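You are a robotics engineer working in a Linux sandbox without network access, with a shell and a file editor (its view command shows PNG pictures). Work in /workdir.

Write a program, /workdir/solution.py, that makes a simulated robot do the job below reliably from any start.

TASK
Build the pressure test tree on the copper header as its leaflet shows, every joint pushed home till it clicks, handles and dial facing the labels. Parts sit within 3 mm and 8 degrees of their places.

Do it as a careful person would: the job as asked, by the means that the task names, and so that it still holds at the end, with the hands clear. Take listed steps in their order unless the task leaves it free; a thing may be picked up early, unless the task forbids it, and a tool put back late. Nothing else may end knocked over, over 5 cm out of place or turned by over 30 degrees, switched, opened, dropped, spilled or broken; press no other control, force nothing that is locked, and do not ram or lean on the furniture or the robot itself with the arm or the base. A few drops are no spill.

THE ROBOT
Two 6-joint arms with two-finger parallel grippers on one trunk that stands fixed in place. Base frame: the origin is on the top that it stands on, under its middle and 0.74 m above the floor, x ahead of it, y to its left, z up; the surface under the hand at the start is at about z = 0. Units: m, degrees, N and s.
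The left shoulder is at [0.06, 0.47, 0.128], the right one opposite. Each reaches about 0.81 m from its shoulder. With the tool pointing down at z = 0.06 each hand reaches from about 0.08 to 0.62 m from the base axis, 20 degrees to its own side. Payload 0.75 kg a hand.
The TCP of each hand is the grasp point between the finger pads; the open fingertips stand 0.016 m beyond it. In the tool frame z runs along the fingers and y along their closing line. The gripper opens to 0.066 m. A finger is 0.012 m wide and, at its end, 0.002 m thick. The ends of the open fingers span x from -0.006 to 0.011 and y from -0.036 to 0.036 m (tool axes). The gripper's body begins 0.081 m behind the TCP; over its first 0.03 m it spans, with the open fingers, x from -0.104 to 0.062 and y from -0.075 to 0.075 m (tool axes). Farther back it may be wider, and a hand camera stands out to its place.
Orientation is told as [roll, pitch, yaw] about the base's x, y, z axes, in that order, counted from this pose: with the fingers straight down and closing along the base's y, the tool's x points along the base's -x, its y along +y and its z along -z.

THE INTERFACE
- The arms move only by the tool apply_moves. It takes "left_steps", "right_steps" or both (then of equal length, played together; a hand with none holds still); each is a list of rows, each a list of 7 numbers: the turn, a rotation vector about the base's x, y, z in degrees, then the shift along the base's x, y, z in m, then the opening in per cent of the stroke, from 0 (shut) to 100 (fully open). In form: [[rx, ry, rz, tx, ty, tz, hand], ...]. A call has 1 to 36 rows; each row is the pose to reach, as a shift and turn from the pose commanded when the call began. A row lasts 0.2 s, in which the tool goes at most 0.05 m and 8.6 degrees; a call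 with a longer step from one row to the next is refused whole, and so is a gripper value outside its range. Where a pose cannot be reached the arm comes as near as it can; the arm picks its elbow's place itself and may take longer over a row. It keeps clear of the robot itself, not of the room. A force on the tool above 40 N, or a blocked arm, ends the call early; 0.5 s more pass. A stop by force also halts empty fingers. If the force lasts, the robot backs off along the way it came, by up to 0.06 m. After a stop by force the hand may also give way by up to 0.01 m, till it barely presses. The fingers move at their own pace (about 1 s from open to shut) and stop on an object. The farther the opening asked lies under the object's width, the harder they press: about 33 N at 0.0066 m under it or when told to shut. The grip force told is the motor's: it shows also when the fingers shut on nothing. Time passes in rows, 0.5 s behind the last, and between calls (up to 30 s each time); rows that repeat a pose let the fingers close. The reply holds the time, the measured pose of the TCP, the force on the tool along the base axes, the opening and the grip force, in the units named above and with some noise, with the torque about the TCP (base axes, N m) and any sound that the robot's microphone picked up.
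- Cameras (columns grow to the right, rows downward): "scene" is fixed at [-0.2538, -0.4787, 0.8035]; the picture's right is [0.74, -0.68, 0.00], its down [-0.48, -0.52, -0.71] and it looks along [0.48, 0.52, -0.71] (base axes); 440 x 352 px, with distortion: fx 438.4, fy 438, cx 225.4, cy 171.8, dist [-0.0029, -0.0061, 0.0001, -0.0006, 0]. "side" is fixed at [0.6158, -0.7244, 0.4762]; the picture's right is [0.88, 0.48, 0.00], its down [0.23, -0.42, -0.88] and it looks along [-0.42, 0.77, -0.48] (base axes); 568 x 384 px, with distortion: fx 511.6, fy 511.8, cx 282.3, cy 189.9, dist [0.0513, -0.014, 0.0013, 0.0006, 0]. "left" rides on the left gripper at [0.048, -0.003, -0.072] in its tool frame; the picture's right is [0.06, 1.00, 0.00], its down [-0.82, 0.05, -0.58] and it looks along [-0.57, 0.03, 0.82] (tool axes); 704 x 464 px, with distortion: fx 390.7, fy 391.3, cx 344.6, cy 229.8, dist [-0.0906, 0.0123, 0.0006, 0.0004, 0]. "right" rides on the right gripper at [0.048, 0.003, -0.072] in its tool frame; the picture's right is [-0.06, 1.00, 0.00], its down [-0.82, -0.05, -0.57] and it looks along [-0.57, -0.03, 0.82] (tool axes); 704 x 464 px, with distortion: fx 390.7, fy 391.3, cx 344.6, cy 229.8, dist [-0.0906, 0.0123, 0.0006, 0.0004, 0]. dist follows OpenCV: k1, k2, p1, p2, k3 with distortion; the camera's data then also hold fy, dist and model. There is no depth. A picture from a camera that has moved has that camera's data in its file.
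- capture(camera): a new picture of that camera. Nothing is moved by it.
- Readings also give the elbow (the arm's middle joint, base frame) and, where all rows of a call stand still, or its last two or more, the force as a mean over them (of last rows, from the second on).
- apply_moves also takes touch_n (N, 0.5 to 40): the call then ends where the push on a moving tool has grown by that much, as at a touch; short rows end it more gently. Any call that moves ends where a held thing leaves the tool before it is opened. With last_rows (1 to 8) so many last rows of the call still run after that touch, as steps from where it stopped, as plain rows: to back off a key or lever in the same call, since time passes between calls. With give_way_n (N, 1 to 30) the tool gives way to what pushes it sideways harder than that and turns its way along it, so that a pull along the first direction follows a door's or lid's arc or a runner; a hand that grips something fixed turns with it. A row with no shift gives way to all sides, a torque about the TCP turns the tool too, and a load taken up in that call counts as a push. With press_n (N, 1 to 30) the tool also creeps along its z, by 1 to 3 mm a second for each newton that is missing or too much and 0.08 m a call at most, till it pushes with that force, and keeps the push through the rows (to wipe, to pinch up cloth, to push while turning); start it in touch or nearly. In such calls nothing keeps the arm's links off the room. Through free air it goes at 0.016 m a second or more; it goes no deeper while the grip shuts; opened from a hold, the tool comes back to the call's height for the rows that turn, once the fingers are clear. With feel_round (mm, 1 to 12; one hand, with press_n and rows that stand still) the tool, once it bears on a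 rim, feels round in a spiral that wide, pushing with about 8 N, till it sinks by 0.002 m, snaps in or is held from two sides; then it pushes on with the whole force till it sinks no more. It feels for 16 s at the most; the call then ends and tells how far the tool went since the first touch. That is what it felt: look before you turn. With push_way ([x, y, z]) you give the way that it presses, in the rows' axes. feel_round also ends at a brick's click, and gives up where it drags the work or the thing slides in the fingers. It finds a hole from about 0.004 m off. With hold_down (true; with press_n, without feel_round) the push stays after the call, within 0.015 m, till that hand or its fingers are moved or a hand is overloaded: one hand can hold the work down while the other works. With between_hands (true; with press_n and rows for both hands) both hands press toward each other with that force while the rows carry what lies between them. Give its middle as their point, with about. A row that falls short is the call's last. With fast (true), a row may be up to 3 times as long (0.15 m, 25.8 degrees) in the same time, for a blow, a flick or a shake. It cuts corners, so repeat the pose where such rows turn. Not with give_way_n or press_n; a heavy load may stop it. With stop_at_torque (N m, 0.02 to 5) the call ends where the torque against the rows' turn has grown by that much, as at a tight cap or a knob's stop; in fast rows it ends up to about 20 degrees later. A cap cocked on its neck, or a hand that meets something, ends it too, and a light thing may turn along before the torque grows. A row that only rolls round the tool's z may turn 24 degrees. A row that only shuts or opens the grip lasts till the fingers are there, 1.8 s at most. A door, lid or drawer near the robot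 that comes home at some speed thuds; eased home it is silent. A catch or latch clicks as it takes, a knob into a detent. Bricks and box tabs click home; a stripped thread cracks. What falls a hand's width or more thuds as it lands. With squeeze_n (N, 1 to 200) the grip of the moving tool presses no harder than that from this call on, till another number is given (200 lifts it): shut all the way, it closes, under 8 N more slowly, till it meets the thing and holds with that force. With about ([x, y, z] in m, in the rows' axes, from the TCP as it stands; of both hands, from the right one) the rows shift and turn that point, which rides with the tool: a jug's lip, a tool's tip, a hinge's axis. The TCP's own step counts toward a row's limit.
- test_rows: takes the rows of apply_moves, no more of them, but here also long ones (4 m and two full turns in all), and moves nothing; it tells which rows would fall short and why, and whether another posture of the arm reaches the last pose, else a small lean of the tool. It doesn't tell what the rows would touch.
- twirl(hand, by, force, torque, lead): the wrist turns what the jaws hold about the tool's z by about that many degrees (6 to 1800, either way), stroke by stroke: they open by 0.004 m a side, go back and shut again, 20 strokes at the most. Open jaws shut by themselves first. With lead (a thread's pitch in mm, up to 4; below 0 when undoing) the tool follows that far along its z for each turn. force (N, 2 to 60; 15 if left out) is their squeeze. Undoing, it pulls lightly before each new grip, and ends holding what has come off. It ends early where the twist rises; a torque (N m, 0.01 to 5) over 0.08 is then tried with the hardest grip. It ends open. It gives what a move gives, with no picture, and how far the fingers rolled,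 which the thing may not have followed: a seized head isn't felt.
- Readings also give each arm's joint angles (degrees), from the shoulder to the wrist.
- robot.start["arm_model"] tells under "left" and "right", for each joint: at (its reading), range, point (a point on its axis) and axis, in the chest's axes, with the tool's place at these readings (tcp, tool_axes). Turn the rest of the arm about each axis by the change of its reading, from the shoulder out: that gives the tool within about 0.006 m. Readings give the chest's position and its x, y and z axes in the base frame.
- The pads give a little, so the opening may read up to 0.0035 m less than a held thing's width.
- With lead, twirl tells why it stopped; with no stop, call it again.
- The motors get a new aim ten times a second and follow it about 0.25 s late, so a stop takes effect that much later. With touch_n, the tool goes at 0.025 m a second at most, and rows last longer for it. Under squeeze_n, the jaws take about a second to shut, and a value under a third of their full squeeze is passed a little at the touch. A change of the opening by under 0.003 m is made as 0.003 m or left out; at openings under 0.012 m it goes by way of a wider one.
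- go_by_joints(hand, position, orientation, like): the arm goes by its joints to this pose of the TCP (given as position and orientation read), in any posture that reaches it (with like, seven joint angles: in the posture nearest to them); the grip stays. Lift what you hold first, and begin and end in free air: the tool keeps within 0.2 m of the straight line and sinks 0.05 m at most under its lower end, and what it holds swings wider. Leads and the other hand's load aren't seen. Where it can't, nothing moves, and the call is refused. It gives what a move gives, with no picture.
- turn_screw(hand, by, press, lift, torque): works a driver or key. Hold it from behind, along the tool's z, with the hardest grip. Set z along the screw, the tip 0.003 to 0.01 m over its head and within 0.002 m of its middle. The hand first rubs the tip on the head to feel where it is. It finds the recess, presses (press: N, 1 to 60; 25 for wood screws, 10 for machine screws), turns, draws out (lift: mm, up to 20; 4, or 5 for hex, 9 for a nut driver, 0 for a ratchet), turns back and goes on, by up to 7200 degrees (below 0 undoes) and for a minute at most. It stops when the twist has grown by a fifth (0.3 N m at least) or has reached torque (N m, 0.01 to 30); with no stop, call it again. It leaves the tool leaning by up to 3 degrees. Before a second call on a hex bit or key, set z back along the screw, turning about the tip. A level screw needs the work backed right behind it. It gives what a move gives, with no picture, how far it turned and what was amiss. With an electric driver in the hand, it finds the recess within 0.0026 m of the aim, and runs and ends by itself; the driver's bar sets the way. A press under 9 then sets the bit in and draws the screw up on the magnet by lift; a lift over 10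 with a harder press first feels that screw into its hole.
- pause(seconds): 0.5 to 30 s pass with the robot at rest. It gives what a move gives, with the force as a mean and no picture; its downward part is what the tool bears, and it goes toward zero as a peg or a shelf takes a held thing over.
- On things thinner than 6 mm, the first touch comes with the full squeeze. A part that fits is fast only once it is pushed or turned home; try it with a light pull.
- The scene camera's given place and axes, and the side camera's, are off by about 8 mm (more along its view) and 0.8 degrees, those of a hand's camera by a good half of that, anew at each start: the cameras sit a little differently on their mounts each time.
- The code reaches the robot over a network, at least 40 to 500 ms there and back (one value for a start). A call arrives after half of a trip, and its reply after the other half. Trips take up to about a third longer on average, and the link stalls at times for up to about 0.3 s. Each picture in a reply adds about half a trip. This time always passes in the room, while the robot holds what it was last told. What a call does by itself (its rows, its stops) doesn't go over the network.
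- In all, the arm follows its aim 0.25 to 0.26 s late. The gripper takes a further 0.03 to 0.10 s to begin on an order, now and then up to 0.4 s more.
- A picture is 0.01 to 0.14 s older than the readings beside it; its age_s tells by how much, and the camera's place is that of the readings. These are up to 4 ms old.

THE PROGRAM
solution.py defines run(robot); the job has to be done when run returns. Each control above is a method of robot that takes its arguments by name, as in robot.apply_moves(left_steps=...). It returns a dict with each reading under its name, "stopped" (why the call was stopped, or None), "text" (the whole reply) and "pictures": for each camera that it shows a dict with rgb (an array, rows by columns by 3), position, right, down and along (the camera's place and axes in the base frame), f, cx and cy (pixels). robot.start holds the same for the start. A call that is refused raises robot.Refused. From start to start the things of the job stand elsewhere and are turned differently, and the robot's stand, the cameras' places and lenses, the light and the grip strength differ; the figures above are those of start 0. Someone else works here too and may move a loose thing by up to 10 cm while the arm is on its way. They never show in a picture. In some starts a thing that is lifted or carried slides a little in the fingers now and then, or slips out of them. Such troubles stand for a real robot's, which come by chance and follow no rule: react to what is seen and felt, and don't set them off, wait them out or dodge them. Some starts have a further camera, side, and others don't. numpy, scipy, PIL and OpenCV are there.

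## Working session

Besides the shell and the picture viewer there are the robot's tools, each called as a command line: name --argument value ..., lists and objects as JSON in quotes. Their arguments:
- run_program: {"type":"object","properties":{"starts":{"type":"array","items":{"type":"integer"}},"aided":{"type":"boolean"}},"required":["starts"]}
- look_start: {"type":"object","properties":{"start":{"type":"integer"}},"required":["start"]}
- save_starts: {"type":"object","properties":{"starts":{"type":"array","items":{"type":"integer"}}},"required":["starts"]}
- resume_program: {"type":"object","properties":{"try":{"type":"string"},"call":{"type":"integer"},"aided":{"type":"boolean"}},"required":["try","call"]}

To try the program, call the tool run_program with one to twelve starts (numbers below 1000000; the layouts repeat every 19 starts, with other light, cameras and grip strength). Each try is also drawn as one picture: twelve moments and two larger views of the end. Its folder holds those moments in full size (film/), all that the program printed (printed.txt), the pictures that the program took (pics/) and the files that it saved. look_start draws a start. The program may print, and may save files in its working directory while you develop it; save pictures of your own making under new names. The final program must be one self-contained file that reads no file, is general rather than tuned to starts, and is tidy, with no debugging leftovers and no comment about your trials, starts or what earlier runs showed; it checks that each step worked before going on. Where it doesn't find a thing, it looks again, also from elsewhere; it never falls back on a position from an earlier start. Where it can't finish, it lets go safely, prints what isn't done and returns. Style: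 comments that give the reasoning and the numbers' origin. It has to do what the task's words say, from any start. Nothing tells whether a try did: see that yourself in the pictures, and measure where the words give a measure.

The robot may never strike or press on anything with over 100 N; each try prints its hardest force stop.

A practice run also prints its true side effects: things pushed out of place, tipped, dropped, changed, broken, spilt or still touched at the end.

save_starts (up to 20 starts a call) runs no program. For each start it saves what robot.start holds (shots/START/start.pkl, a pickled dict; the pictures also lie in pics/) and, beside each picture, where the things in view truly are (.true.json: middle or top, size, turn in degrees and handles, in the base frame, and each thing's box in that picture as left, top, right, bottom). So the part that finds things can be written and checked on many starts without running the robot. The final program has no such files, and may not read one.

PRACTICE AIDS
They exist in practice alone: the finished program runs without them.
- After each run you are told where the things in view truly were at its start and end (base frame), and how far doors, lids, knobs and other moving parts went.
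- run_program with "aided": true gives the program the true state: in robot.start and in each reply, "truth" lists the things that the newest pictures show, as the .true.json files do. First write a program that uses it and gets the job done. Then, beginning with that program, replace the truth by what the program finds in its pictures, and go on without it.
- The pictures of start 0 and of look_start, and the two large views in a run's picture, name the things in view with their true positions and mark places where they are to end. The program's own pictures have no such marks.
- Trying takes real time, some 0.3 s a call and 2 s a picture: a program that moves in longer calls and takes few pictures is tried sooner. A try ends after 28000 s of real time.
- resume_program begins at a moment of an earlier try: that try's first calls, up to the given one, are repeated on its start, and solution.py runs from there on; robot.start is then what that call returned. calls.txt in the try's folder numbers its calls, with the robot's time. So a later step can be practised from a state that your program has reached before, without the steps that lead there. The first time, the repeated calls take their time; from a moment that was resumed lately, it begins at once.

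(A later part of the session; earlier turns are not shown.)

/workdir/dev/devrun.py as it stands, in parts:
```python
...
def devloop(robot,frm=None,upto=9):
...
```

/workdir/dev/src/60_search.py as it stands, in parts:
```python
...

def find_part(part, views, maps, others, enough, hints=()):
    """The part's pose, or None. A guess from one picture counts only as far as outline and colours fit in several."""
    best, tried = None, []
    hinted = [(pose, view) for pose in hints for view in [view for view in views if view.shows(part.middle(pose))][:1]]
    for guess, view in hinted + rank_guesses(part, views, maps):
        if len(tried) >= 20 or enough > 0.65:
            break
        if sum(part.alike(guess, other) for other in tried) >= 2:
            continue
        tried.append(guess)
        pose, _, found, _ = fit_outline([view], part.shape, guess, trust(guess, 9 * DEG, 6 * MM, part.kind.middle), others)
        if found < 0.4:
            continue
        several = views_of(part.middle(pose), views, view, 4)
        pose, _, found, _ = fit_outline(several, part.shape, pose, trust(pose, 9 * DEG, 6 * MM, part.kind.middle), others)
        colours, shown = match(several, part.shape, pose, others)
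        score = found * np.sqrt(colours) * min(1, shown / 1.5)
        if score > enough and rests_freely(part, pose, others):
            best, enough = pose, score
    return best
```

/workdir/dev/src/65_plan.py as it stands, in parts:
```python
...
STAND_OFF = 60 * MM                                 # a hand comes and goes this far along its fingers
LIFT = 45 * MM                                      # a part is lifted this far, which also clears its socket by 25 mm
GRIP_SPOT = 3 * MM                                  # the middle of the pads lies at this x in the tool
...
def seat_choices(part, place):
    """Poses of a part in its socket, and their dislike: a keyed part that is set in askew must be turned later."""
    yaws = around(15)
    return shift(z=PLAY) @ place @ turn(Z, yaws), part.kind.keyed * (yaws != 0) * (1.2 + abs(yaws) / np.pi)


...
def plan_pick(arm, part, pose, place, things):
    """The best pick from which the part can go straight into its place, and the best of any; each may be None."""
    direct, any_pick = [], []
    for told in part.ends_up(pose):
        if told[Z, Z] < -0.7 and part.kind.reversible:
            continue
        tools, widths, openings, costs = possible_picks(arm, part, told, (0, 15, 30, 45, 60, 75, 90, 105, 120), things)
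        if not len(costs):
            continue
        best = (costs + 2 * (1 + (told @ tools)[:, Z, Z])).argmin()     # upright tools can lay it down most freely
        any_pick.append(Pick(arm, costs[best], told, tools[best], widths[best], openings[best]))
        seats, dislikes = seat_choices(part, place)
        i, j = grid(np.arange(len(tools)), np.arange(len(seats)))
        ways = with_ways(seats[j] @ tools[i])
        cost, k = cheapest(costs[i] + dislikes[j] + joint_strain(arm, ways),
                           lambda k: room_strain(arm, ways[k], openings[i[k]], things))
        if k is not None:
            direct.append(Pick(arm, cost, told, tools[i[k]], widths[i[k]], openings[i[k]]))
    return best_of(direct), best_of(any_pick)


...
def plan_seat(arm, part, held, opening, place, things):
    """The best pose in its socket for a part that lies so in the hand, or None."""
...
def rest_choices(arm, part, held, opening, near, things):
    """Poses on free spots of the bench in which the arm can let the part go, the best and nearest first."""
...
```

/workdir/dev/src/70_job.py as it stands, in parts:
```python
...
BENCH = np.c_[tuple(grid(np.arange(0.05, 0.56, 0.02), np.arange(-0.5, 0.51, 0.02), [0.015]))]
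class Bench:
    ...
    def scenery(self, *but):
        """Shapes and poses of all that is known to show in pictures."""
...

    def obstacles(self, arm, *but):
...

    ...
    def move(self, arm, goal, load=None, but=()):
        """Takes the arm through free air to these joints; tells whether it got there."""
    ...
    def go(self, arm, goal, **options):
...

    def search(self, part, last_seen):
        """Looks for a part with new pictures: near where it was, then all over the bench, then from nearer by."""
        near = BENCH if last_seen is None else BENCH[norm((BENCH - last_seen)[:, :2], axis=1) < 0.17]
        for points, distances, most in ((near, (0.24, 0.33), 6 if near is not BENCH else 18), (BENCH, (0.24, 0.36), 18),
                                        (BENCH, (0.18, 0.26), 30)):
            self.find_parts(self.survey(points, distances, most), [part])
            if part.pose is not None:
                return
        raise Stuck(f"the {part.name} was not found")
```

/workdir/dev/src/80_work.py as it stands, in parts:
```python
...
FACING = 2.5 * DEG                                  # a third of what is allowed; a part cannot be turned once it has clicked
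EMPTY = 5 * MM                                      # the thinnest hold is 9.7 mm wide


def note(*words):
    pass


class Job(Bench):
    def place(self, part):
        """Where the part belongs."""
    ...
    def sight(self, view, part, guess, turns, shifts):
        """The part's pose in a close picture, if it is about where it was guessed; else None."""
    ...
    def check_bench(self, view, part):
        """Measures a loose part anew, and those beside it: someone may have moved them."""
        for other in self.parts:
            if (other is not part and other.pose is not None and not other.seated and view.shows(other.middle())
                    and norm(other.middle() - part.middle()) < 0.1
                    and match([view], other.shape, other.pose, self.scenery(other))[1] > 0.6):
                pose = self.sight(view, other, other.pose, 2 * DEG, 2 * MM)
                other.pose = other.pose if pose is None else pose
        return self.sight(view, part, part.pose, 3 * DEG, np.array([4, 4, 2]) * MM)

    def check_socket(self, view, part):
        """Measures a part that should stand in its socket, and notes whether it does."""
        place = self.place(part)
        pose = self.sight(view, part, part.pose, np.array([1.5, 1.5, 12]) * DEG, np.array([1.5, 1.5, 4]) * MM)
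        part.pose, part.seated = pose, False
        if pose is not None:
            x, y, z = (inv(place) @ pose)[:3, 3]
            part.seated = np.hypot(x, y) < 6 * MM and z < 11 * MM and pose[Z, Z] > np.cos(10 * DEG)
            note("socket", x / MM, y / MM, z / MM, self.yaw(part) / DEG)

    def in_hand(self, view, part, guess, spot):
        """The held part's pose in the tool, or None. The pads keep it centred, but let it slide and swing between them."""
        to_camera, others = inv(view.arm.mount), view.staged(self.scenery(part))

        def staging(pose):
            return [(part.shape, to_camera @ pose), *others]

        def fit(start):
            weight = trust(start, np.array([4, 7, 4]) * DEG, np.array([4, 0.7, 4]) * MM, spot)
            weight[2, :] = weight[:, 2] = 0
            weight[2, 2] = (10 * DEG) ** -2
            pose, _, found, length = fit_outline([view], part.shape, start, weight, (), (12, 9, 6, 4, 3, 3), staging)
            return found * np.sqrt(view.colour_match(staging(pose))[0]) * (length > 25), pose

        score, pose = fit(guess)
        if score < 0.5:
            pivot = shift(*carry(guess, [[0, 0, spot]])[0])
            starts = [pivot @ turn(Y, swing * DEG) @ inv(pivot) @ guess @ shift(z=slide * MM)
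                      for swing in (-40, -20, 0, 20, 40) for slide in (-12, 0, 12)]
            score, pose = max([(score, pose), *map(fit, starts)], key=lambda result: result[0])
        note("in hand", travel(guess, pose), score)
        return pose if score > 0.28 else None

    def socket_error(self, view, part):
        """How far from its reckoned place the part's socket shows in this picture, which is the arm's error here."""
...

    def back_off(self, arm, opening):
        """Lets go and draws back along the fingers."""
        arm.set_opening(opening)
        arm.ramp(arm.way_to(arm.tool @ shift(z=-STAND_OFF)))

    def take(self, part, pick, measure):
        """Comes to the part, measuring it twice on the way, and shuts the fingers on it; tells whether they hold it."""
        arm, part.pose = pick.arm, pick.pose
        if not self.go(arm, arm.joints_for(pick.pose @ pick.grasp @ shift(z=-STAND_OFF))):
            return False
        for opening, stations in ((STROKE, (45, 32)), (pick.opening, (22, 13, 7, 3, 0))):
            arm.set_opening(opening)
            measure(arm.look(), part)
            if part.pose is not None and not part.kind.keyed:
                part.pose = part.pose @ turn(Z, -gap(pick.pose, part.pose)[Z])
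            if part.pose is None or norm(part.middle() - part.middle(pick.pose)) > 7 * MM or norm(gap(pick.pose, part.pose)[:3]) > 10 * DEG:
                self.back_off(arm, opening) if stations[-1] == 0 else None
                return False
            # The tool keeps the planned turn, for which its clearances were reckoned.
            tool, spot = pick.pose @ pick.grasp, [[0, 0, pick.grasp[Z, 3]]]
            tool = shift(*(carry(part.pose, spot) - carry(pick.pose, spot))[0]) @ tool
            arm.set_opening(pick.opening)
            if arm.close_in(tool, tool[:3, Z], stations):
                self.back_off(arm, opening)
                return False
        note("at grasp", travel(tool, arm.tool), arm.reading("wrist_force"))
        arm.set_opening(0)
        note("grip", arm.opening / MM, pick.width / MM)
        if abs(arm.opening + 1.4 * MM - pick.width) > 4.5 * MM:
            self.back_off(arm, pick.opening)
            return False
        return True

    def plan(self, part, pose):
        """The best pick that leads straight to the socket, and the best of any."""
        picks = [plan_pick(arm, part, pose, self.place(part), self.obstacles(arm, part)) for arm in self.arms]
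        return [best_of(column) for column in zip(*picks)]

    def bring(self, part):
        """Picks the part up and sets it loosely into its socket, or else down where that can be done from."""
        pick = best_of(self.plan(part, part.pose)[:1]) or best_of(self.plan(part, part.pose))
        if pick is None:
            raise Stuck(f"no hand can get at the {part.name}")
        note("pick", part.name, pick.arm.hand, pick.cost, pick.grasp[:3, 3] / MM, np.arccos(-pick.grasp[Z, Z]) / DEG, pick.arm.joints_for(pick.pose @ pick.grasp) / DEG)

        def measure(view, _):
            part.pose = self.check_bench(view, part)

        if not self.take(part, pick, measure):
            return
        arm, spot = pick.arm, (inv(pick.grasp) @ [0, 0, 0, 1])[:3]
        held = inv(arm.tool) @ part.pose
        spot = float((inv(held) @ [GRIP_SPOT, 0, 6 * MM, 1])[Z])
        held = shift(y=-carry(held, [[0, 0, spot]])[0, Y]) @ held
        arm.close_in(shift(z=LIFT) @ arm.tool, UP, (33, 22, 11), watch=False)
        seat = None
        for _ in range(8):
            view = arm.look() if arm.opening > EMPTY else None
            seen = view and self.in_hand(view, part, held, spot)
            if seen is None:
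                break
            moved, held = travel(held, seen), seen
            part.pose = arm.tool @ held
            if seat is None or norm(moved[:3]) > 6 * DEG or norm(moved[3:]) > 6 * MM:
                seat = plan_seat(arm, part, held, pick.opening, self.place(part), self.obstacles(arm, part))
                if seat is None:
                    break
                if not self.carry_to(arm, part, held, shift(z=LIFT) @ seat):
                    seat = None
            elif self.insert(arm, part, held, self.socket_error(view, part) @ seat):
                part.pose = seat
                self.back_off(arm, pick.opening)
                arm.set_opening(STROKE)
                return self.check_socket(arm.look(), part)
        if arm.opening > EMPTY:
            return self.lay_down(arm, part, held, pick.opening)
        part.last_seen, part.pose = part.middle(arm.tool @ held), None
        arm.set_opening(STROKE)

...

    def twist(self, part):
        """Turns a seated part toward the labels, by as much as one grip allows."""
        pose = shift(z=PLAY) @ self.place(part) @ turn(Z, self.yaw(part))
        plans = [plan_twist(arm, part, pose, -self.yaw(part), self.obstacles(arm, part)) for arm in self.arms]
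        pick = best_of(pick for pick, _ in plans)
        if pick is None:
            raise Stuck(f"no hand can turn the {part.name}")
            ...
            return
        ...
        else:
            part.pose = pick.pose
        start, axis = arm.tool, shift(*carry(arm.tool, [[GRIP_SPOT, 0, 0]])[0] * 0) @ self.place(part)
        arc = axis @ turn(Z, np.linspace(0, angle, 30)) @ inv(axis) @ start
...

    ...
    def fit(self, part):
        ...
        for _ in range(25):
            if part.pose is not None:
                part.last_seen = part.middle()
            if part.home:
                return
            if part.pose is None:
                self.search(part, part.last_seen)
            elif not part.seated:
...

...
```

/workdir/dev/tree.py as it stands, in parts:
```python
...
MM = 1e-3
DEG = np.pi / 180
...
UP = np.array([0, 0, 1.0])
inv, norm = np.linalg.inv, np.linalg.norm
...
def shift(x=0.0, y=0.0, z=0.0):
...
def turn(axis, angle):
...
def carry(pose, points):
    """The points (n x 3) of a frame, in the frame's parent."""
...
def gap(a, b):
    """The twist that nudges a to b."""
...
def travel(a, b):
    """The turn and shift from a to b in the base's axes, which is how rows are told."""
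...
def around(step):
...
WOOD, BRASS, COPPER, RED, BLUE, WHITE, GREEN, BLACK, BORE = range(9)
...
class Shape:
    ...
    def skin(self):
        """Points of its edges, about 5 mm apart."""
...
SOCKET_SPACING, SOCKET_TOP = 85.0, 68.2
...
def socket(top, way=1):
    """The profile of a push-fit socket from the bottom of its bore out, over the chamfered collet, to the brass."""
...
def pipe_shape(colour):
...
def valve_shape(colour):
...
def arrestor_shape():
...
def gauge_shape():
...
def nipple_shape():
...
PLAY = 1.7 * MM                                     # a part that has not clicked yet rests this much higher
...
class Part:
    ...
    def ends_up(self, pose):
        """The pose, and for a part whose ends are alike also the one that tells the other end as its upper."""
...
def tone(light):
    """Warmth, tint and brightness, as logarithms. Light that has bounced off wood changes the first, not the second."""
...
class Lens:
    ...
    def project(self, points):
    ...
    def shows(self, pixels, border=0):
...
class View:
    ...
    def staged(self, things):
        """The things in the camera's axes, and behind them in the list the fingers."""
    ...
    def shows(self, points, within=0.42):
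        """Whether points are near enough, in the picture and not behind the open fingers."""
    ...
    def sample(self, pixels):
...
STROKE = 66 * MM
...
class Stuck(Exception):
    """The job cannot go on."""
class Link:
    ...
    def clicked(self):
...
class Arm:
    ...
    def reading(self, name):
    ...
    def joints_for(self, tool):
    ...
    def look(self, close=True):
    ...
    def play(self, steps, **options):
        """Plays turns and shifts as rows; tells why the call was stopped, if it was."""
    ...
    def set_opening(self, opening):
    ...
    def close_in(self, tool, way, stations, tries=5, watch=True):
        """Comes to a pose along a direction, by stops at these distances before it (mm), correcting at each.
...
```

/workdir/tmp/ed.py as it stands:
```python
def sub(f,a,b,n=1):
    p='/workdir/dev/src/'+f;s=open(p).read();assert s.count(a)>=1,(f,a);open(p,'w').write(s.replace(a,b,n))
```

```bash
cd /workdir
cat > dev/src/25_parts.py <<'E'
# ------------------------------------------------------------------------------------------------------------ parts

# Heights over the bench, in mm, at which the joints of a finished stack open: each part goes 21 mm deep.
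JOINT_DEPTH = 21.0
PIPE_TOP = SOCKET_TOP - JOINT_DEPTH + 72
VALVE_TOP = PIPE_TOP - JOINT_DEPTH + 70


def lying(height, middle, rolls=(0,), rise=0):
    """Poses on the bench, about the middle of the part; unrolled, its -x side is up."""
    return [shift(z=height * MM) @ turn(Y, (90 - rise) * DEG) @ turn(Z, roll * DEG) @ shift(z=-middle * MM)
            for roll in rolls]


def on_axis(low, high):
    return np.outer(np.linspace(low, high, 8), [0, 0, MM])


def ring(axis, radius, height):
    return (shift(z=height) @ turn(axis, around(45)))[:, :3] @ [0, radius, 0, 1] * MM


class Kind:
    """What parts of one sort share. Lengths are given in mm.

    mouth: the height of the joint that it goes into.   play: how much higher it rests till it has clicked.
    holds: where the fingers can take it: height on its axis, width there, dislike, and perhaps the only headings.
    rests: groups of poses in which it can lie about.   keyed: it must face the labels.
    probes: points in it that show a material (None: its own colour) from any side, or that must not.
    """

    def __init__(self, length, middle, mouth, play, holds, rests, probes, keyed=False):
        self.length, self.middle, self.mouth, self.play = length * MM, middle * MM, mouth * MM, play * MM
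        self.holds, self.rests, self.probes, self.keyed = holds, rests, probes, keyed
        self.end_for_end = shift(z=self.length) @ turn(X, np.pi)


STANDING = [np.eye(4)]
FACES, RIM = np.array([-90, 90]) * DEG, np.array([0, 180]) * DEG
PIPE = Kind(72, 36, SOCKET_TOP, 1.7,
            holds=[(54, 15.9, 0), (42, 15.9, 0.2)],
            rests=[STANDING, lying(8, 36)],
            probes=[(None, on_axis(24, 62), True), (None, on_axis(80, 90), False), (None, ring(Z, 19, 45), False)])
VALVE = Kind(70, 35, PIPE_TOP, 8, keyed=True,
             holds=[(35, 30.2, 0), (54, 27, 0.1), (60, 27, 0.3), (16, 27, 0.3), (10, 27, 0.5)],
             rests=[STANDING, lying(15, 35, (-72, -50, -25, 0, 25, 50, 72)), lying(27.5, 35, [180], rise=29)],
             probes=[(None, np.linspace((-24, -17, 35), (-24, 17, 35), 8) * MM, True), (BRASS, on_axis(8, 22), True),
                     (BRASS, on_axis(48, 62), True)])
ARRESTOR = Kind(98, 60, VALVE_TOP, 1.7,
                holds=[(52, 26.1, 0), (67, 26.1, 0.1), (82, 26.1, 0.5), (12, 15.9, 2)],
                rests=[lying(13, 60)],
                probes=[(BLACK, on_axis(55, 77), True), (COPPER, on_axis(4, 46), True), (COPPER, on_axis(85, 94), True)])
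GAUGE = Kind(92, 66, VALVE_TOP, 1.7, keyed=True,
             holds=[(66, 51, 0, RIM), (68, 22, 0, FACES), (34, 19, 0.6, RIM), (12, 15.9, 2)],
             rests=[lying(11, 66, [180]), lying(11, 66)],
             probes=[(BRASS, on_axis(3, 33), True), (BRASS, on_axis(-14, -8), False),
                     ((BLACK, WHITE), ring(X, 18, 66), True)])
NIPPLE = Kind(69, 38, VALVE_TOP, 1.7,
              holds=[(38, 24, 0), (12, 15.9, 2), (63, 9.7, 2)],
              rests=[lying(11, 38, rise=6)],
              probes=[(GREEN, on_axis(60, 67), True), (BRASS, on_axis(3, 28), True), (BRASS, on_axis(32, 54), True)])


class Part:
    def __init__(self, name, kind, shape, stack):
        self.name, self.kind, self.shape, self.stack = name, kind, shape, stack
        self.pose = None                            # None while it is not known where it is
        self.last_pose = None
        self.seated = self.home = False
        self.either_end = kind is VALVE             # its ends look alike, yet only one clicks onto a pipe
        self.probes = [(np.ravel(stack if materials is None else materials), *rest) for materials, *rest in kind.probes]

    def middle(self, pose=None):
        return (self.pose if pose is None else pose)[..., :3, :] @ [0, 0, self.kind.middle, 1]

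    def alike(self, a, b):
        near = norm(self.middle(a) - self.middle(b), axis=-1) < 12 * MM
        return near & (abs(a[..., :3, Z] @ b[:3, Z]) > 0.85) & ((a[..., :3, X] @ b[:3, X] > 0.7) | (not self.kind.keyed))


def parts_in_order():
    """The leaflet's steps: pipes, valves of the same colours, arrestor on HOT, gauge on COLD, nipple on RETURN."""
    colours = {"red": RED, "blue": BLUE, "white": WHITE}
    return [*(Part(f"{name} pipe", PIPE, pipe_shape(colour), colour) for name, colour in colours.items()),
            *(Part(f"{name} valve", VALVE, valve_shape(colour), colour) for name, colour in colours.items()),
            Part("arrestor", ARRESTOR, arrestor_shape(), RED), Part("gauge", GAUGE, gauge_shape(), BLUE),
            Part("nipple", NIPPLE, nipple_shape(), WHITE)]


E
python - <<'E'
import sys;sys.path.insert(0,'tmp')
from ed import sub
sub('60_search.py','''def find_part(part,''','''def mark_down(views, pose):
    """A pipe's pose, told with the end as its lower that has the dark depth mark 21 mm from it."""
    dips = np.zeros(2)
    for view, end in product(views, (0, 1)):
        to_camera = inv(view.camera) @ (pose @ PIPE.end_for_end if end else pose)
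        eye = inv(to_camera)[:2, 3]
        line = np.c_[np.tile(8 * MM * eye / norm(eye), (33, 1)), (JOINT_DEPTH + np.linspace(-6, 6, 33)) * MM]
        if view.shows(carry(pose, on_axis(15, 57))).all():
            brightness = tone(view.sample(view.lens.project(carry(to_camera, line))[None])[0])[:, 2]
            dips[end] += (np.minimum(brightness[:-12], brightness[12:]) - brightness[6:-6]).max()
    return pose @ PIPE.end_for_end if dips[1] > dips[0] else pose


def find_part(part,''')
sub('60_search.py','''            best, enough = pose, score
    return best
''','''            best, enough = pose, score
    return mark_down(views, best) if best is not None and part.kind is PIPE and abs(best[Z, Z]) < 0.9 else best
''')
sub('65_plan.py',"shift(z=PLAY) @ place","shift(z=part.kind.play) @ place")
sub('65_plan.py','''    for told in part.ends_up(pose):
        if told[Z, Z] < -0.7 and part.kind.reversible:
            continue
''','''    for told in [pose, pose @ part.kind.end_for_end] if part.either_end and pose[Z, Z] < 0.9 else [pose]:
''')
sub('70_job.py','''    def search(self, part, last_seen):
        """Looks for a part with new pictures: near where it was, then all over the bench, then from nearer by."""
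        near = BENCH if last_seen is None else BENCH[norm((BENCH - last_seen)[:, :2], axis=1) < 0.17]
''','''    def search(self, part):
        """Looks for a part with new pictures: near where it was, then all over the bench, then from nearer by."""
        last = part.last_pose
        near = BENCH if last is None else BENCH[norm((BENCH - part.middle(last))[:, :2], axis=1) < 0.17]
''')
sub('70_job.py','''            if part.pose is not None:
                return
        raise''','''            if part.pose is not None:
                if part.kind is VALVE and not part.either_end and part.pose[:3, Z] @ last[:3, Z] < 0:
                    part.pose = part.pose @ VALVE.end_for_end
                return
        raise''')
s=open('dev/src/80_work.py').read()
a=s.index('    def take(self');b=s.index('    def plan(self')
s=s[:a]+'''    def take(self, part, pick, measure):
        """Comes to the part, measuring it twice on the way, and shuts the fingers on it; tells whether they hold it."""
        arm, planned, spot = pick.arm, pick.pose @ pick.grasp, [[0, 0, pick.grasp[Z, 3]]]
        part.pose = pick.pose
        arm.set_opening(STROKE)
        if not self.go(arm, arm.joints_for(planned @ shift(z=-STAND_OFF))):
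            return False
        for short, stations, tries in ((30 * MM, (14,), 1), (0, (19, 11, 6, 3), 4)):
            measure(arm.look(), part)
            if part.pose is None:
                break
            if not part.kind.keyed:
                part.pose = part.pose @ turn(Z, -gap(pick.pose, part.pose)[Z])
            # The tool keeps the planned turn, for which its clearances were reckoned.
            moved = (carry(part.pose, spot) - carry(pick.pose, spot))[0]
            if norm(moved) > 7 * MM or norm(gap(pick.pose, part.pose)[:3]) > 12 * DEG:
                break
            arm.set_opening(pick.opening)
            if arm.close_in(shift(*moved) @ planned @ shift(z=-short), planned[:3, Z], stations, tries):
                break
        else:
            note("at grasp", travel(shift(*moved) @ planned, arm.tool), arm.reading("wrist_force"))
            arm.set_opening(0)
            note("grip", arm.opening / MM, pick.width / MM)
            if abs(arm.opening + 1.7 * MM - pick.width) < 4 * MM:
                return True
        self.back_off(arm, max(arm.asked_opening, pick.opening), planned)
        return False

'''+s[b:]
a=s.index('    def back_off(self');b=s.index('    def take(self')
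s=s[:a]+'''    def back_off(self, arm, opening, tool):
        """Lets go and draws back along the fingers, to the stand-off from this pose."""
        arm.set_opening(opening)
        arm.close_in(tool @ shift(z=-STAND_OFF), -tool[:3, Z], (40,), tries=1, watch=False)

'''+s[b:]
a=s.index('    def bring(self');b=s.index('    def twist(self')
s=s[:a]+'''    def bring(self, part):
        """Picks the part up and sets it loosely into its socket, or else down where that can be done from."""
        direct, any_pick = self.plan(part, part.pose)
        pick = direct or any_pick
        if pick is None:
            raise Stuck(f"no hand can get at the {part.name}")
        note("pick", part.name, pick.arm.hand, bool(direct), pick.cost, pick.grasp[:3, 3] / MM, np.arccos(-pick.grasp[Z, Z]) / DEG, pick.arm.joints_for(pick.pose @ pick.grasp) / DEG)
        if not self.take(part, pick, self.check_bench):
            return
        arm, seat = pick.arm, None
        held = inv(arm.tool) @ part.pose
        held = shift(y=-carry(held, [[0, 0, grip_height(held)]])[0, Y]) @ held
        arm.close_in(shift(z=LIFT) @ arm.tool, UP, (33, 22, 11), tries=1, watch=False)
        for _ in range(10):
            view = arm.look() if arm.opening > EMPTY else None
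            seen = view and self.in_hand(view, part, held)
            if seen is None:
                break
            moved, held = travel(held, seen), seen
            part.pose = arm.tool @ held
            if seat is None or norm(moved[:3]) > 6 * DEG or norm(moved[3:]) > 6 * MM:
                seat = plan_seat(arm, part, held, pick.opening, self.place(part), self.obstacles(arm, part))
                if seat is None:
                    break
                if not self.carry_to(arm, part, held, shift(z=LIFT) @ seat):
                    seat = None
                continue
            aim = self.socket_error(view, part) @ seat
            height = self.insert(arm, part, held, aim)
            if part.kind is VALVE and height < -4 * MM:     # it slid down unchecked, so its other end is the lower
                note("reversed")
                part.either_end, held, seat = False, held @ VALVE.end_for_end, None
            elif height < RIM_HEIGHT - part.kind.play - 4 * MM:
                part.pose = shift(z=height) @ seat
                self.back_off(arm, pick.opening, arm.tool)
                arm.set_opening(STROKE)
                return self.check_socket(arm.look(), part)
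            arm.close_in(shift(z=LIFT - height) @ arm.tool, UP, (38, 28, 15), tries=1, watch=False)
        if arm.opening > EMPTY:
            return self.lay_down(arm, part, held, pick.opening)
        part.last_pose, part.pose, part.either_end = arm.tool @ held, None, part.kind is VALVE
        arm.set_opening(STROKE)

    def carry_to(self, arm, part, held, pose):
        return self.move(arm, arm.joints_for(pose @ inv(held)), carry(held, part.shape.skin[::3]), [part])

    def insert(self, arm, part, held, seat):
        """Lowers the held part into its socket till it bears, short of the click; gives its height over the seat."""
        tool, rim = seat @ inv(held), RIM_HEIGHT - part.kind.play

        def height():
            return (arm.tool @ held - seat)[Z, 3] if arm.opening > EMPTY else LIFT

        def lower(depth):
            arm.close_in(shift(z=depth) @ tool, -UP, (), tries=1)
            note("   lower", depth / MM, travel(tool, arm.tool), arm.reading("wrist_force"))
            return arm.reading("wrist_force")[Z] > 3.5

        arm.close_in(shift(z=rim + 2 * MM) @ tool, -UP, (16, 10, 6, 3))
        note("over rim", travel(tool, arm.tool), arm.reading("wrist_force"))
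        for _ in range(3):
            if height() < rim - 4 * MM or lower(rim - 6 * MM):
                break
        if rim - 4 * MM < height() < rim + 8 * MM:          # it stands on the rim
            arm.play(np.zeros((3, 6)), press_n=6, feel_round=5, push_way=[0, 0, -1])
            note("felt", travel(tool, arm.tool), arm.reading("wrist_force"))
        for _ in range(8):
            if not -part.kind.play + 2 * MM < height() < rim - 4 * MM or lower(height() - 3.5 * MM):
                break
        return height()

    def lay_down(self, arm, part, held, opening):
        """Lays the held part on a free spot, if possible on one from which a hand can take it to its socket."""
        poses = rest_choices(arm, part, held, opening, self.place(part)[:3, 3], self.obstacles(arm, part))
        good = (pose for pose in poses[:150:5] if self.plan(part, pose)[0])
        for pose in [*islice(good, 1), *poses[:3]]:
            if self.carry_to(arm, part, held, shift(z=LIFT) @ pose):
                arm.close_in(pose @ inv(held), -UP, (30, 18, 9, 4))
                note("laid", part.middle(pose) / MM, travel(pose, arm.tool @ held), arm.reading("wrist_force"))
                part.last_pose, part.pose = arm.tool @ held, None       # it may roll
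                return self.back_off(arm, opening, arm.tool)
        raise Stuck(f"the {part.name} could not be laid down")

'''+s[b:]
s=s.replace('''    def in_hand(self, view, part, guess, spot):''','''    def in_hand(self, view, part, guess):''')
s=s.replace('''        to_camera, others = inv(view.arm.mount), view.staged(self.scenery(part))
''','''        to_camera, others, spot = inv(view.arm.mount), view.staged(self.scenery(part)), grip_height(guess)
''')
s=s.replace('''def note(*words):''','''def grip_height(held):
    """The height on a held part's axis that lies between the pads."""
    return (inv(held) @ [GRIP_SPOT, 0, 6 * MM, 1])[Z]


def note(*words):''')
s=s.replace("EMPTY = 5 * MM ","RIM_HEIGHT = JOINT_DEPTH * MM\nEMPTY = 5 * MM ")
s=s.replace("        return self.sight(view, part, part.pose, 3 * DEG, np.array([4, 4, 2]) * MM)","        part.pose = self.sight(view, part, part.pose, 3 * DEG, np.array([4, 4, 2]) * MM)")
s=s.replace("z < 11 * MM and","z < RIM_HEIGHT - 5 * MM and")
s=s.replace("shift(z=PLAY)","shift(z=part.kind.play)")
s=s.replace("start, axis = arm.tool, shift(*carry(arm.tool, [[GRIP_SPOT, 0, 0]])[0] * 0) @ self.place(part)","start, axis = arm.tool, self.place(part)")
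s=s.replace("        self.back_off(arm, pick.opening)\n","        self.back_off(arm, pick.opening, arm.tool)\n")
s=s.replace("part.last_seen = part.middle()","part.last_pose = part.pose").replace("self.search(part, part.last_seen)","self.search(part)")
open('dev/src/80_work.py','w').write(s)
E
dev/build.sh; cat > solution.py <<'E'
import sys; sys.path.insert(0,'/workdir/dev')
from devrun import *
def run(robot): devloop(robot)
E
```

```text
(no output)
```

run_program --starts '[20]' --aided true

```text
start 20: the program ran to its end; ended at 1469 s after 783 calls; force stops 0; side effects: none; picture: runs/022_start20/film.png
truly, at the start (base frame, m): red riser pipe middle [0.29, -0.092, 0.036], turned -90.0 degrees; red push-fit valve middle [0.21, 0.029, 0.017], turned -36.0 degrees; hammer arrestor middle [0.12, 0.081, 0.013], turned -141.0 degrees; blue riser pipe middle [0.22, -0.092, 0.036], turned -90.0 degrees; blue push-fit valve middle [0.428, 0.106, 0.02], turned 10.0 degrees; test gauge middle [0.281, -0.265, 0.011], turned 81.0 degrees; white riser pipe middle [0.36, -0.092, 0.036], turned -90.0 degrees; white push-fit valve middle [0.328, 0.381, 0.017], turned -173.0 degrees; air fill nipple middle [0.409, 0.002, 0.011], turned 8.0 degrees; pressure test tree leaflet middle [0.575, 0.07, 0.133], turned -88.0 degrees; shower trim plate middle [0.285, -0.38, 0.017], turned -90.0 degrees; shower lever middle [0.43, -0.388, 0.018], turned 180.0 degrees
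truly, at the end (base frame, m): red riser pipe middle [0.3, 0.185, 0.083], turned -109.0 degrees; red push-fit valve middle [0.293, 0.186, 0.132], turned -92.0 degrees; hammer arrestor middle [0.3, 0.187, 0.195], turned -147.0 degrees; blue riser pipe middle [0.3, 0.1, 0.083], turned -48.0 degrees; blue push-fit valve middle [0.293, 0.1, 0.132], turned -90.0 degrees; test gauge middle [0.3, 0.1, 0.192], turned -91.0 degrees; white riser pipe middle [0.3, 0.015, 0.083], turned -105.0 degrees; white push-fit valve middle [0.294, 0.015, 0.132], turned -91.0 degrees; air fill nipple middle [0.3, 0.016, 0.18], turned 114.0 degrees; shower trim plate middle [0.283, -0.385, 0.017], turned -89.0 degrees; shower lever middle [0.43, -0.388, 0.018], turned 180.0 degrees; shower valve leaflet middle [0.589, -0.62, 0.133], turned -90.0 degrees; chrome sleeve middle [0.368, -0.8, 0.025], turned -90.0 degrees
socket 1.41 0.79 -1.77 -45.44
   truth ([0.299, 0.101, 0.193], -137.0, 1) seated True home False
== twist gauge: call 686 t=1291 cpu=66
twist gauge right 0.23 45.44 [0.0 0.0 72.2] 45.00
sight gauge [-0.3 -0.3 -3.0 -1.6 -0.7 -1.1] 0.76 128 0.76
socket -1.58 -0.70 0.57 -48.47
sight gauge [-0.1 -0.1 0.3 -0.7 -0.2 0.1] 0.72 124 0.77
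socket -2.26 -0.90 0.71 -48.14
at grasp [0.0 0.2 0.1 -1.3 0.0 -0.5] [-0.8 -3.7 -0.1]
grip 21.30 22.00
twisted [0.3 0.7 -0.1 1.1 0.1 0.6] [-1.6 -1.0 -1.0]
sight gauge [-0.0 -0.1 -1.1 -0.1 -0.6 -2.2] 0.84 111 0.79
socket -0.09 -0.64 -0.51 -1.08
   truth ([0.299, 0.101, 0.193], -91.0, 0) seated True home False
== press gauge: call 704 t=1324 cpu=67
sight gauge [-0.0 -1.0 0.5 -1.1 0.1 -0.9] 0.93 139 0.85
socket -1.14 -0.59 -1.38 -0.58
over top [-0.1 0.1 -0.1 -0.5 -0.3 1.4] [1.9 -4.2 1.8]
   ! call 722 None heard snap
pushed True [[0.0, -3.0, 8.0, -0.4], [-0.0, 2.0, 10.0, -0.3], [-0.0, 0.0, 16.0, -0.6], [0.0, 1.0, 23.0, -1.4]] [-1.0 0.0 0.2 1.1 -2.0 -1.4]
   truth ([0.3, 0.1, 0.192], -91.0, 0) seated True home True
== bring nipple: call 725 t=1363 cpu=67
pick nipple right True 0.64 [-9.8 0.9 43.7] 75.00 [50.6 48.6 53.3 7.9 71.2 133.9]
sight nipple [0.1 -0.1 -0.6 -0.1 -0.0 -0.5] 0.76 130 0.92
sight nipple [-0.1 -0.0 0.2 -0.0 -0.0 -1.1] 0.80 148 0.89
at grasp [0.1 0.2 0.2 -0.5 -0.0 0.1] [-2.6 -3.2 0.3]
grip 23.80 24.00
in hand [-0.3 0.3 -0.6 -0.6 0.2 -1.5] 0.65
in hand [-1.2 0.2 -0.4 -0.1 0.0 -0.2] 0.53
in hand [0.3 0.7 0.1 0.3 -0.0 -0.8] 0.50
support [0.0 0.0 -0.0 0.0 0.0 0.0] 0.00 0
over rim [-0.0 0.2 -0.2 -0.1 0.4 22.1] [0.2 0.1 1.1]
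   lower 13.30 [0.0 -0.3 0.4 -0.4 0.7 16.0] [-0.4 1.3 3.5]
   lower 13.30 [0.0 -0.1 0.1 -0.3 0.3 10.4] [0.0 0.7 0.2]
   lower 6.88 [0.1 0.0 0.0 -0.3 -0.2 6.9] [-0.2 1.3 0.9]
   lower 3.39 [-0.1 -0.1 0.1 -0.2 0.4 3.3] [0.1 0.0 1.1]
   lower -0.19 [0.1 -0.1 0.2 -0.4 -0.1 0.0] [-0.5 0.2 0.4]
sight nipple [-0.6 0.0 0.9 -0.1 0.5 -2.9] 0.63 120 0.76
socket -0.08 0.46 -1.17 30.89
   truth ([0.3, 0.016, 0.181], 114.0, 1) seated True home False
== press nipple: call 762 t=1426 cpu=69
sight nipple [0.1 -0.3 -0.8 -0.1 -0.2 -1.8] 0.75 73 0.75
socket -0.20 0.25 -2.92 30.10
over top [-0.1 -0.3 0.1 1.0 1.5 2.3] [1.6 -4.1 3.1]
   ! call 779 None heard snap
pushed True [[2.0, -2.0, 7.0, 0.0], [1.0, -2.0, 13.0, -0.2], [-0.0, -1.0, 18.0, -1.1]] [-0.5 -0.3 0.3 2.2 -0.5 -1.1]
   truth ([0.3, 0.016, 0.18], 114.0, 1) seated True home True
== end: call 783 t=1468 cpu=69
home [True, True, True, True, True, True, True, True, True]
```

```bash
cd /workdir; cat runs/022_start20/printed.txt | cut -c1-190 | grep -v "^sight" | head -150
```

```text
== bring red pipe: call 85 t=200 cpu=34
pick red pipe right True 0.15 [0.0 0.0 58.2] 45.00 [45.2 11.8 122.3 72.6 32.7 -103.5]
   truth ([0.29, -0.092, 0.036], -90.0, 0) seated False home False
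== bring red pipe: call 86 t=231 cpu=35
pick red pipe right True 0.15 [0.0 0.0 58.2] 45.00 [45.2 11.8 122.3 72.6 32.7 -103.5]
at grasp [0.0 -0.1 0.2 -0.6 0.5 0.4] [-0.4 -1.9 0.5]
grip 14.50 15.90
in hand [-0.5 -0.6 0.6 -0.5 1.0 0.0] 0.79
in hand [0.2 -1.9 -0.1 -2.4 0.0 2.7] 0.85
support [0.0 0.0 0.0 0.0 0.0 0.0] 0.00 0
over rim [-0.4 0.1 0.1 0.4 0.3 21.9] [1.5 3.3 0.2]
   lower 13.30 [0.1 0.0 0.1 -0.5 0.3 11.0] [2.1 7.3 0.9]
   lower 7.46 [0.3 0.1 -0.3 -0.4 0.2 9.2] [2.2 4.7 2.0]
   lower 5.67 [0.3 0.0 -0.3 -0.6 -0.1 5.0] [1.9 5.6 1.8]
   lower 1.47 [0.3 -0.0 0.2 -0.8 -0.1 5.0] [-0.6 0.3 -1.3]
   lower 1.46 [0.2 -0.0 0.2 -0.8 -0.1 4.9] [-0.8 -1.3 0.3]
   lower 1.36 [0.2 -0.1 -0.1 -0.8 -0.1 3.9] [-0.9 -1.5 0.5]
   lower 0.37 [-0.3 0.0 0.1 -0.8 0.1 -0.8] [-1.3 -3.4 1.2]
socket 0.71 -0.07 -0.09 -15.01
   truth ([0.3, 0.185, 0.085], -109.0, 0) seated True home False
== press red pipe: call 121 t=283 cpu=37
socket -0.33 -0.56 -0.12 -15.04
over top [-0.0 0.0 0.1 -0.2 -0.0 1.9] [0.7 0.0 3.9]
   ! call 134 None heard snap
pushed True [[0.0, 0.0, 14.0, -0.2], [0.0, -0.0, 20.0, -1.2]] [-0.2 -0.5 -0.1 -0.3 0.4 -1.2]
   truth ([0.3, 0.185, 0.083], -109.0, 0) seated True home True
== bring blue pipe: call 138 t=315 cpu=37
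pick blue pipe left True 0.15 [0.0 -0.0 58.2] 45.00 [84.2 33.5 86.7 -57.1 38.2 80.4]
at grasp [0.1 0.0 -0.1 -0.4 0.1 0.3] [-0.5 3.2 0.9]
grip 14.30 15.90
in hand [0.4 -2.5 -0.4 -3.2 0.0 1.7] 0.83
in hand [0.0 0.1 -0.0 -0.4 0.0 -0.0] 0.85
support [0.0 0.0 0.0 0.0 0.0 0.0] 0.00 0
over rim [-0.0 0.4 0.3 -0.4 0.6 22.0] [-0.9 0.7 1.3]
   lower 13.30 [-0.3 -0.1 0.3 0.8 -0.1 14.4] [-0.1 -1.3 0.7]
   lower 10.94 [-0.5 -0.1 0.3 0.8 -0.2 10.9] [-0.2 -0.3 1.9]
   lower 7.36 [0.0 -0.2 0.1 0.5 -0.6 8.1] [0.9 -1.2 0.8]
   lower 4.62 [0.1 -0.2 -0.2 0.4 -0.9 5.7] [0.8 -1.0 1.0]
   lower 2.16 [-0.2 -0.2 -0.1 0.7 -0.4 3.2] [0.8 -3.6 1.9]
   lower -0.33 [-0.2 0.1 -0.1 0.2 -0.5 -0.1] [1.3 -3.5 2.3]
socket 0.23 -0.71 -0.19 44.80
   truth ([0.3, 0.1, 0.085], -49.0, 0) seated True home False
== press blue pipe: call 174 t=372 cpu=39
socket -0.41 -0.85 -0.98 44.67
over top [-0.0 -0.2 -0.5 -0.4 -0.8 2.4] [-0.7 -0.3 5.6]
   ! call 189 None heard snap
pushed True [[-1.0, 1.0, 8.0, -0.1], [2.0, -1.0, 18.0, -0.2], [0.0, 0.0, 26.0, -0.1], [1.0, -0.0, 33.0, -1.0]] [-0.2 0.4 0.6 0.3 0.9 -1.0]
   truth ([0.3, 0.1, 0.083], -48.0, 0) seated True home True
== bring white pipe: call 193 t=405 cpu=39
pick white pipe right True 0.15 [-0.0 0.0 58.2] 45.00 [36.7 44.3 65.6 39.0 94.3 -121.5]
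at grasp [-0.0 -0.0 -0.0 0.4 -1.2 0.5] [3.8 2.4 -0.8]
grip 14.10 15.90
in hand [0.2 0.4 -0.2 -1.4 -0.1 -0.7] 0.45
in hand [-0.4 1.0 0.3 2.0 0.8 -1.7] 0.60
support [-0.0 -0.0 0.0 0.2 0.1 0.0] 0.87 188
over rim [0.1 0.4 -0.1 0.7 -0.7 22.1] [-1.0 -2.7 0.2]
   lower 13.30 [0.6 0.1 -0.2 1.8 0.2 19.9] [2.1 0.6 7.2]
   ! call 220 stopped in row 3 (right hand): it sank and bears again, or is held from two sides; the commanded pose is now the measured one heard None
felt [3.2 0.7 -0.7 -1.3 -3.5 5.1] [0.6 0.2 0.4]
   lower 1.72 [0.3 0.1 -0.1 -2.1 -1.0 5.1] [-3.9 -3.9 0.1]
   lower 1.57 [-0.4 0.2 -0.1 -1.8 -0.2 0.7] [-5.1 -5.4 -0.4]
   lower -2.79 [-0.5 0.2 0.1 -1.8 0.1 -0.5] [-3.4 -6.9 2.4]
socket 0.10 0.14 0.66 -15.00
   truth ([0.3, 0.015, 0.085], -105.0, 0) seated True home False
== press white pipe: call 228 t=469 cpu=41
socket -0.64 -0.39 0.47 -14.98
over top [0.1 0.0 0.1 -0.5 0.4 0.6] [2.4 -5.3 0.4]
   ! call 249 None heard snap
pushed True [[2.0, -4.0, 3.0, -0.2], [1.0, -0.0, 5.0, -0.0], [2.0, -1.0, 13.0, -0.2], [-2.0, 1.0, 19.0, 0.2], [-0.0, 2.0, 24.0, -0.2], [2.0, -4.0, 34.0, -1.1]] [-1.0 0.1 -0.3 -1.2 -2.5 -1.1]
   truth ([0.3, 0.015, 0.083], -105.0, 0) seated True home True
== bring red valve: call 252 t=514 cpu=41
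pick red valve left True 1.30 [-0.1 11.0 13.0] 90.00 [78.4 24.7 97.6 -15.9 48.4 137.6]
at grasp [-0.2 0.2 0.1 0.4 -0.3 1.4] [-0.3 1.7 0.2]
grip 26.40 27.00
in hand [-0.4 0.1 -1.7 1.0 0.0 1.0] 0.60
in hand [-0.3 -0.2 0.5 0.9 0.5 -0.6] 0.54
in hand [-0.8 -0.6 0.1 -0.6 0.1 0.9] 0.52
support [-0.0 -0.0 0.0 -0.2 -0.0 -0.2] 0.73 15
over rim [0.1 0.0 -0.0 -0.5 -0.3 15.9] [-0.3 0.9 0.4]
   lower 7.00 [-1.3 -0.3 -0.1 -0.2 -0.3 14.5] [-2.8 1.3 12.0]
   ! call 282 stopped in row 3 (left hand): it sank and bears again, or is held from two sides; the commanded pose is now the measured one heard None
felt [-0.8 -1.0 -0.3 -0.4 -3.7 6.3] [-1.2 0.9 0.6]
   lower 3.04 [-0.8 -0.5 -0.3 -0.4 -3.6 6.3] [1.3 -4.1 4.0]
socket -1.18 -1.23 12.84 -1.65
   truth ([0.293, 0.185, 0.146], -92.0, 0) seated True home False
== press red valve: call 288 t=582 cpu=45
socket -1.12 -0.77 12.26 -2.37
over top [-0.0 -0.1 -0.1 0.5 -0.2 1.0] [-0.6 -0.6 0.2]
   ! call 310 None heard snap
pushed True [[0.0, 0.0, 1.0, -3.7], [-1.0, -1.0, 1.0, -9.5], [1.0, 0.0, 6.0, -12.9], [1.0, -2.0, 12.0, -17.1], [1.0, 0.0, 15.0, -18.0], [0.0, -1.0, 17.0, -24.2]] [1.7 2.1 0.2 -1.4 0.9 -24.2]
   truth ([0.293, 0.185, 0.132], -92.0, 1) seated True home True
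== bring blue valve: call 313 t=626 cpu=46
pick blue valve left True 0.66 [-5.0 3.3 58.7] 75.00 [40.3 30.0 89.4 9.4 51.8 131.1]
at grasp [0.5 0.4 -0.0 -2.3 0.8 -1.7] [-1.3 1.5 0.1]
grip 25.10 27.00
in hand [0.5 -0.2 -0.5 1.6 0.2 -0.8] 0.76
in hand [0.0 -0.1 -0.1 -0.1 -0.1 0.2] 0.75
in hand [-0.0 0.1 0.0 0.1 0.0 -0.1] 0.69
support [0.0 0.0 -0.0 0.0 0.0 0.0] 0.00 0
over rim [-0.4 0.3 -0.1 -0.7 -0.2 14.8] [1.0 -1.0 -0.2]
   lower 7.00 [-0.1 0.2 -0.2 -0.5 -1.1 7.5] [0.0 -1.6 1.0]
   lower 4.01 [-0.3 -0.5 -0.5 -0.7 -1.4 6.4] [-0.9 -0.9 2.2]
   lower 2.94 [-0.4 -0.4 -0.4 -0.3 -1.4 5.9] [-0.8 -0.1 4.5]
socket -0.95 -1.68 11.64 -0.42
   truth ([0.291, 0.101, 0.146], -91.0, 4) seated True home False
== press blue valve: call 349 t=690 cpu=48
socket -1.90 -1.57 10.15 -1.36
over top [0.3 0.4 -0.2 -0.0 -0.3 2.6] [2.3 -3.3 2.3]
   ! call 369 None heard snap
pushed True [[1.0, -2.0, 0.0, -0.6], [0.0, 0.0, -0.0, -3.3], [-1.0, 2.0, -0.0, -8.7], [0.0, -0.0, 7.0, -10.4], [1.0, -2.0, 15.0, -15.5], [1.0, -2.0, 16.0, -17.4], [0.0, -2.0, 20.0, -23.7]] [
   truth ([0.293, 0.1, 0.132], -91.0, 2) seated True home True
== bring white valve: call 372 t=730 cpu=49
pick white valve left True 1.83 [-1.7 5.8 58.7] 75.00 [3.9 -1.7 137.9 19.5 44.9 82.6]
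at grasp [0.3 0.0 -0.0 -0.1 0.0 -0.1] [0.0 -0.1 1.1]
grip 25.50 27.00
in hand [-0.2 -0.6 1.0 1.6 1.5 -0.3] 0.76
in hand [0.4 0.3 -0.2 0.0 -0.2 -0.1] 0.62
support [0.0 0.0 0.0 0.0 0.0 0.0] 0.00 0
over rim [-0.1 -0.1 0.2 0.1 0.8 15.2] [0.3 0.4 0.0]
   lower 7.00 [-0.6 -0.3 -0.0 -0.7 -0.4 10.1] [0.2 -0.2 2.0]
   lower 7.00 [-0.1 -0.2 -0.3 -0.8 -1.2 5.2] [-0.4 -0.9 1.1]
   lower 1.76 [-0.1 -0.1 -0.1 -0.8 -0.9 3.4] [0.4 -2.6 0.2]
   lower -0.14 [-0.0 0.1 -0.1 -0.7 -0.8 -0.3] [0.7 -2.1 1.2]
   lower -3.83 [-0.2 0.0 -0.3 -0.7 -0.6 -3.5] [-0.5 -2.8 1.0]
   lower -7.01 [0.0 0.2 -0.2 -0.8 -0.6 -8.6] [1.6 -2.2 2.4]
reversed
in hand [-1.0 -4.8 -1.9 2.2 0.5 -0.4] 0.65
laid [170.0 160.0 17.0] [0.2 -0.1 -0.1 -0.5 0.6 -0.8] [1.0 0.4 -0.3]
   truth ([0.167, 0.172, 0.017], -90.0, 90) seated False home False
== search white valve: call 418 t=820 cpu=53
   truth ([0.167, 0.172, 0.017], -90.0, 90) seated False home False
== bring white valve: call 429 t=850 cpu=54
pick white valve left True 3.06 [-2.9 -10.6 57.0] 90.00 [66.8 9.0 121.4 -2.4 51.4 -115.1]
at grasp [0.0 0.2 -0.2 -1.8 0.7 -0.7] [-0.8 0.4 1.2]
grip 25.50 27.00
in hand [-0.5 -0.2 -1.6 -0.9 2.4 -0.3] 0.62
in hand [0.7 0.4 0.1 0.1 -0.1 0.2] 0.72
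support [0.0 -0.0 0.0 -0.6 0.0 -0.3] 0.95 48
over rim [-0.2 0.2 0.1 -1.1 0.3 16.1] [0.2 -0.2 -0.1]
   lower 7.00 [-0.3 -0.5 -0.7 -0.8 -2.0 9.3] [0.1 -1.1 1.8]
   lower 7.00 [-0.7 -0.1 -0.8 -0.9 -1.7 7.8] [1.1 -2.5 1.4]
   lower 4.40 [-0.8 -0.1 -0.4 -1.8 -1.3 5.5] [-0.1 -2.3 2.8]
   lower 2.10 [-0.4 -0.2 -0.3 -1.7 -1.6 4.7] [0.9 -1.6 4.8]
socket 0.13 -0.05 10.89 -91.26
   truth ([0.298, 0.024, 0.146], 179.0, 5) seated True home False
== twist white valve: call 463 t=916 cpu=56
twist white valve left 0.45 91.26 [2.4 0.6 38.5] 10.00
socket -1.38 -0.54 6.78 -90.55
socket -1.50 -0.47 10.50 -90.73
at grasp [0.3 0.1 -0.4 -0.4 0.6 -3.5] [-0.7 1.4 -0.6]
```

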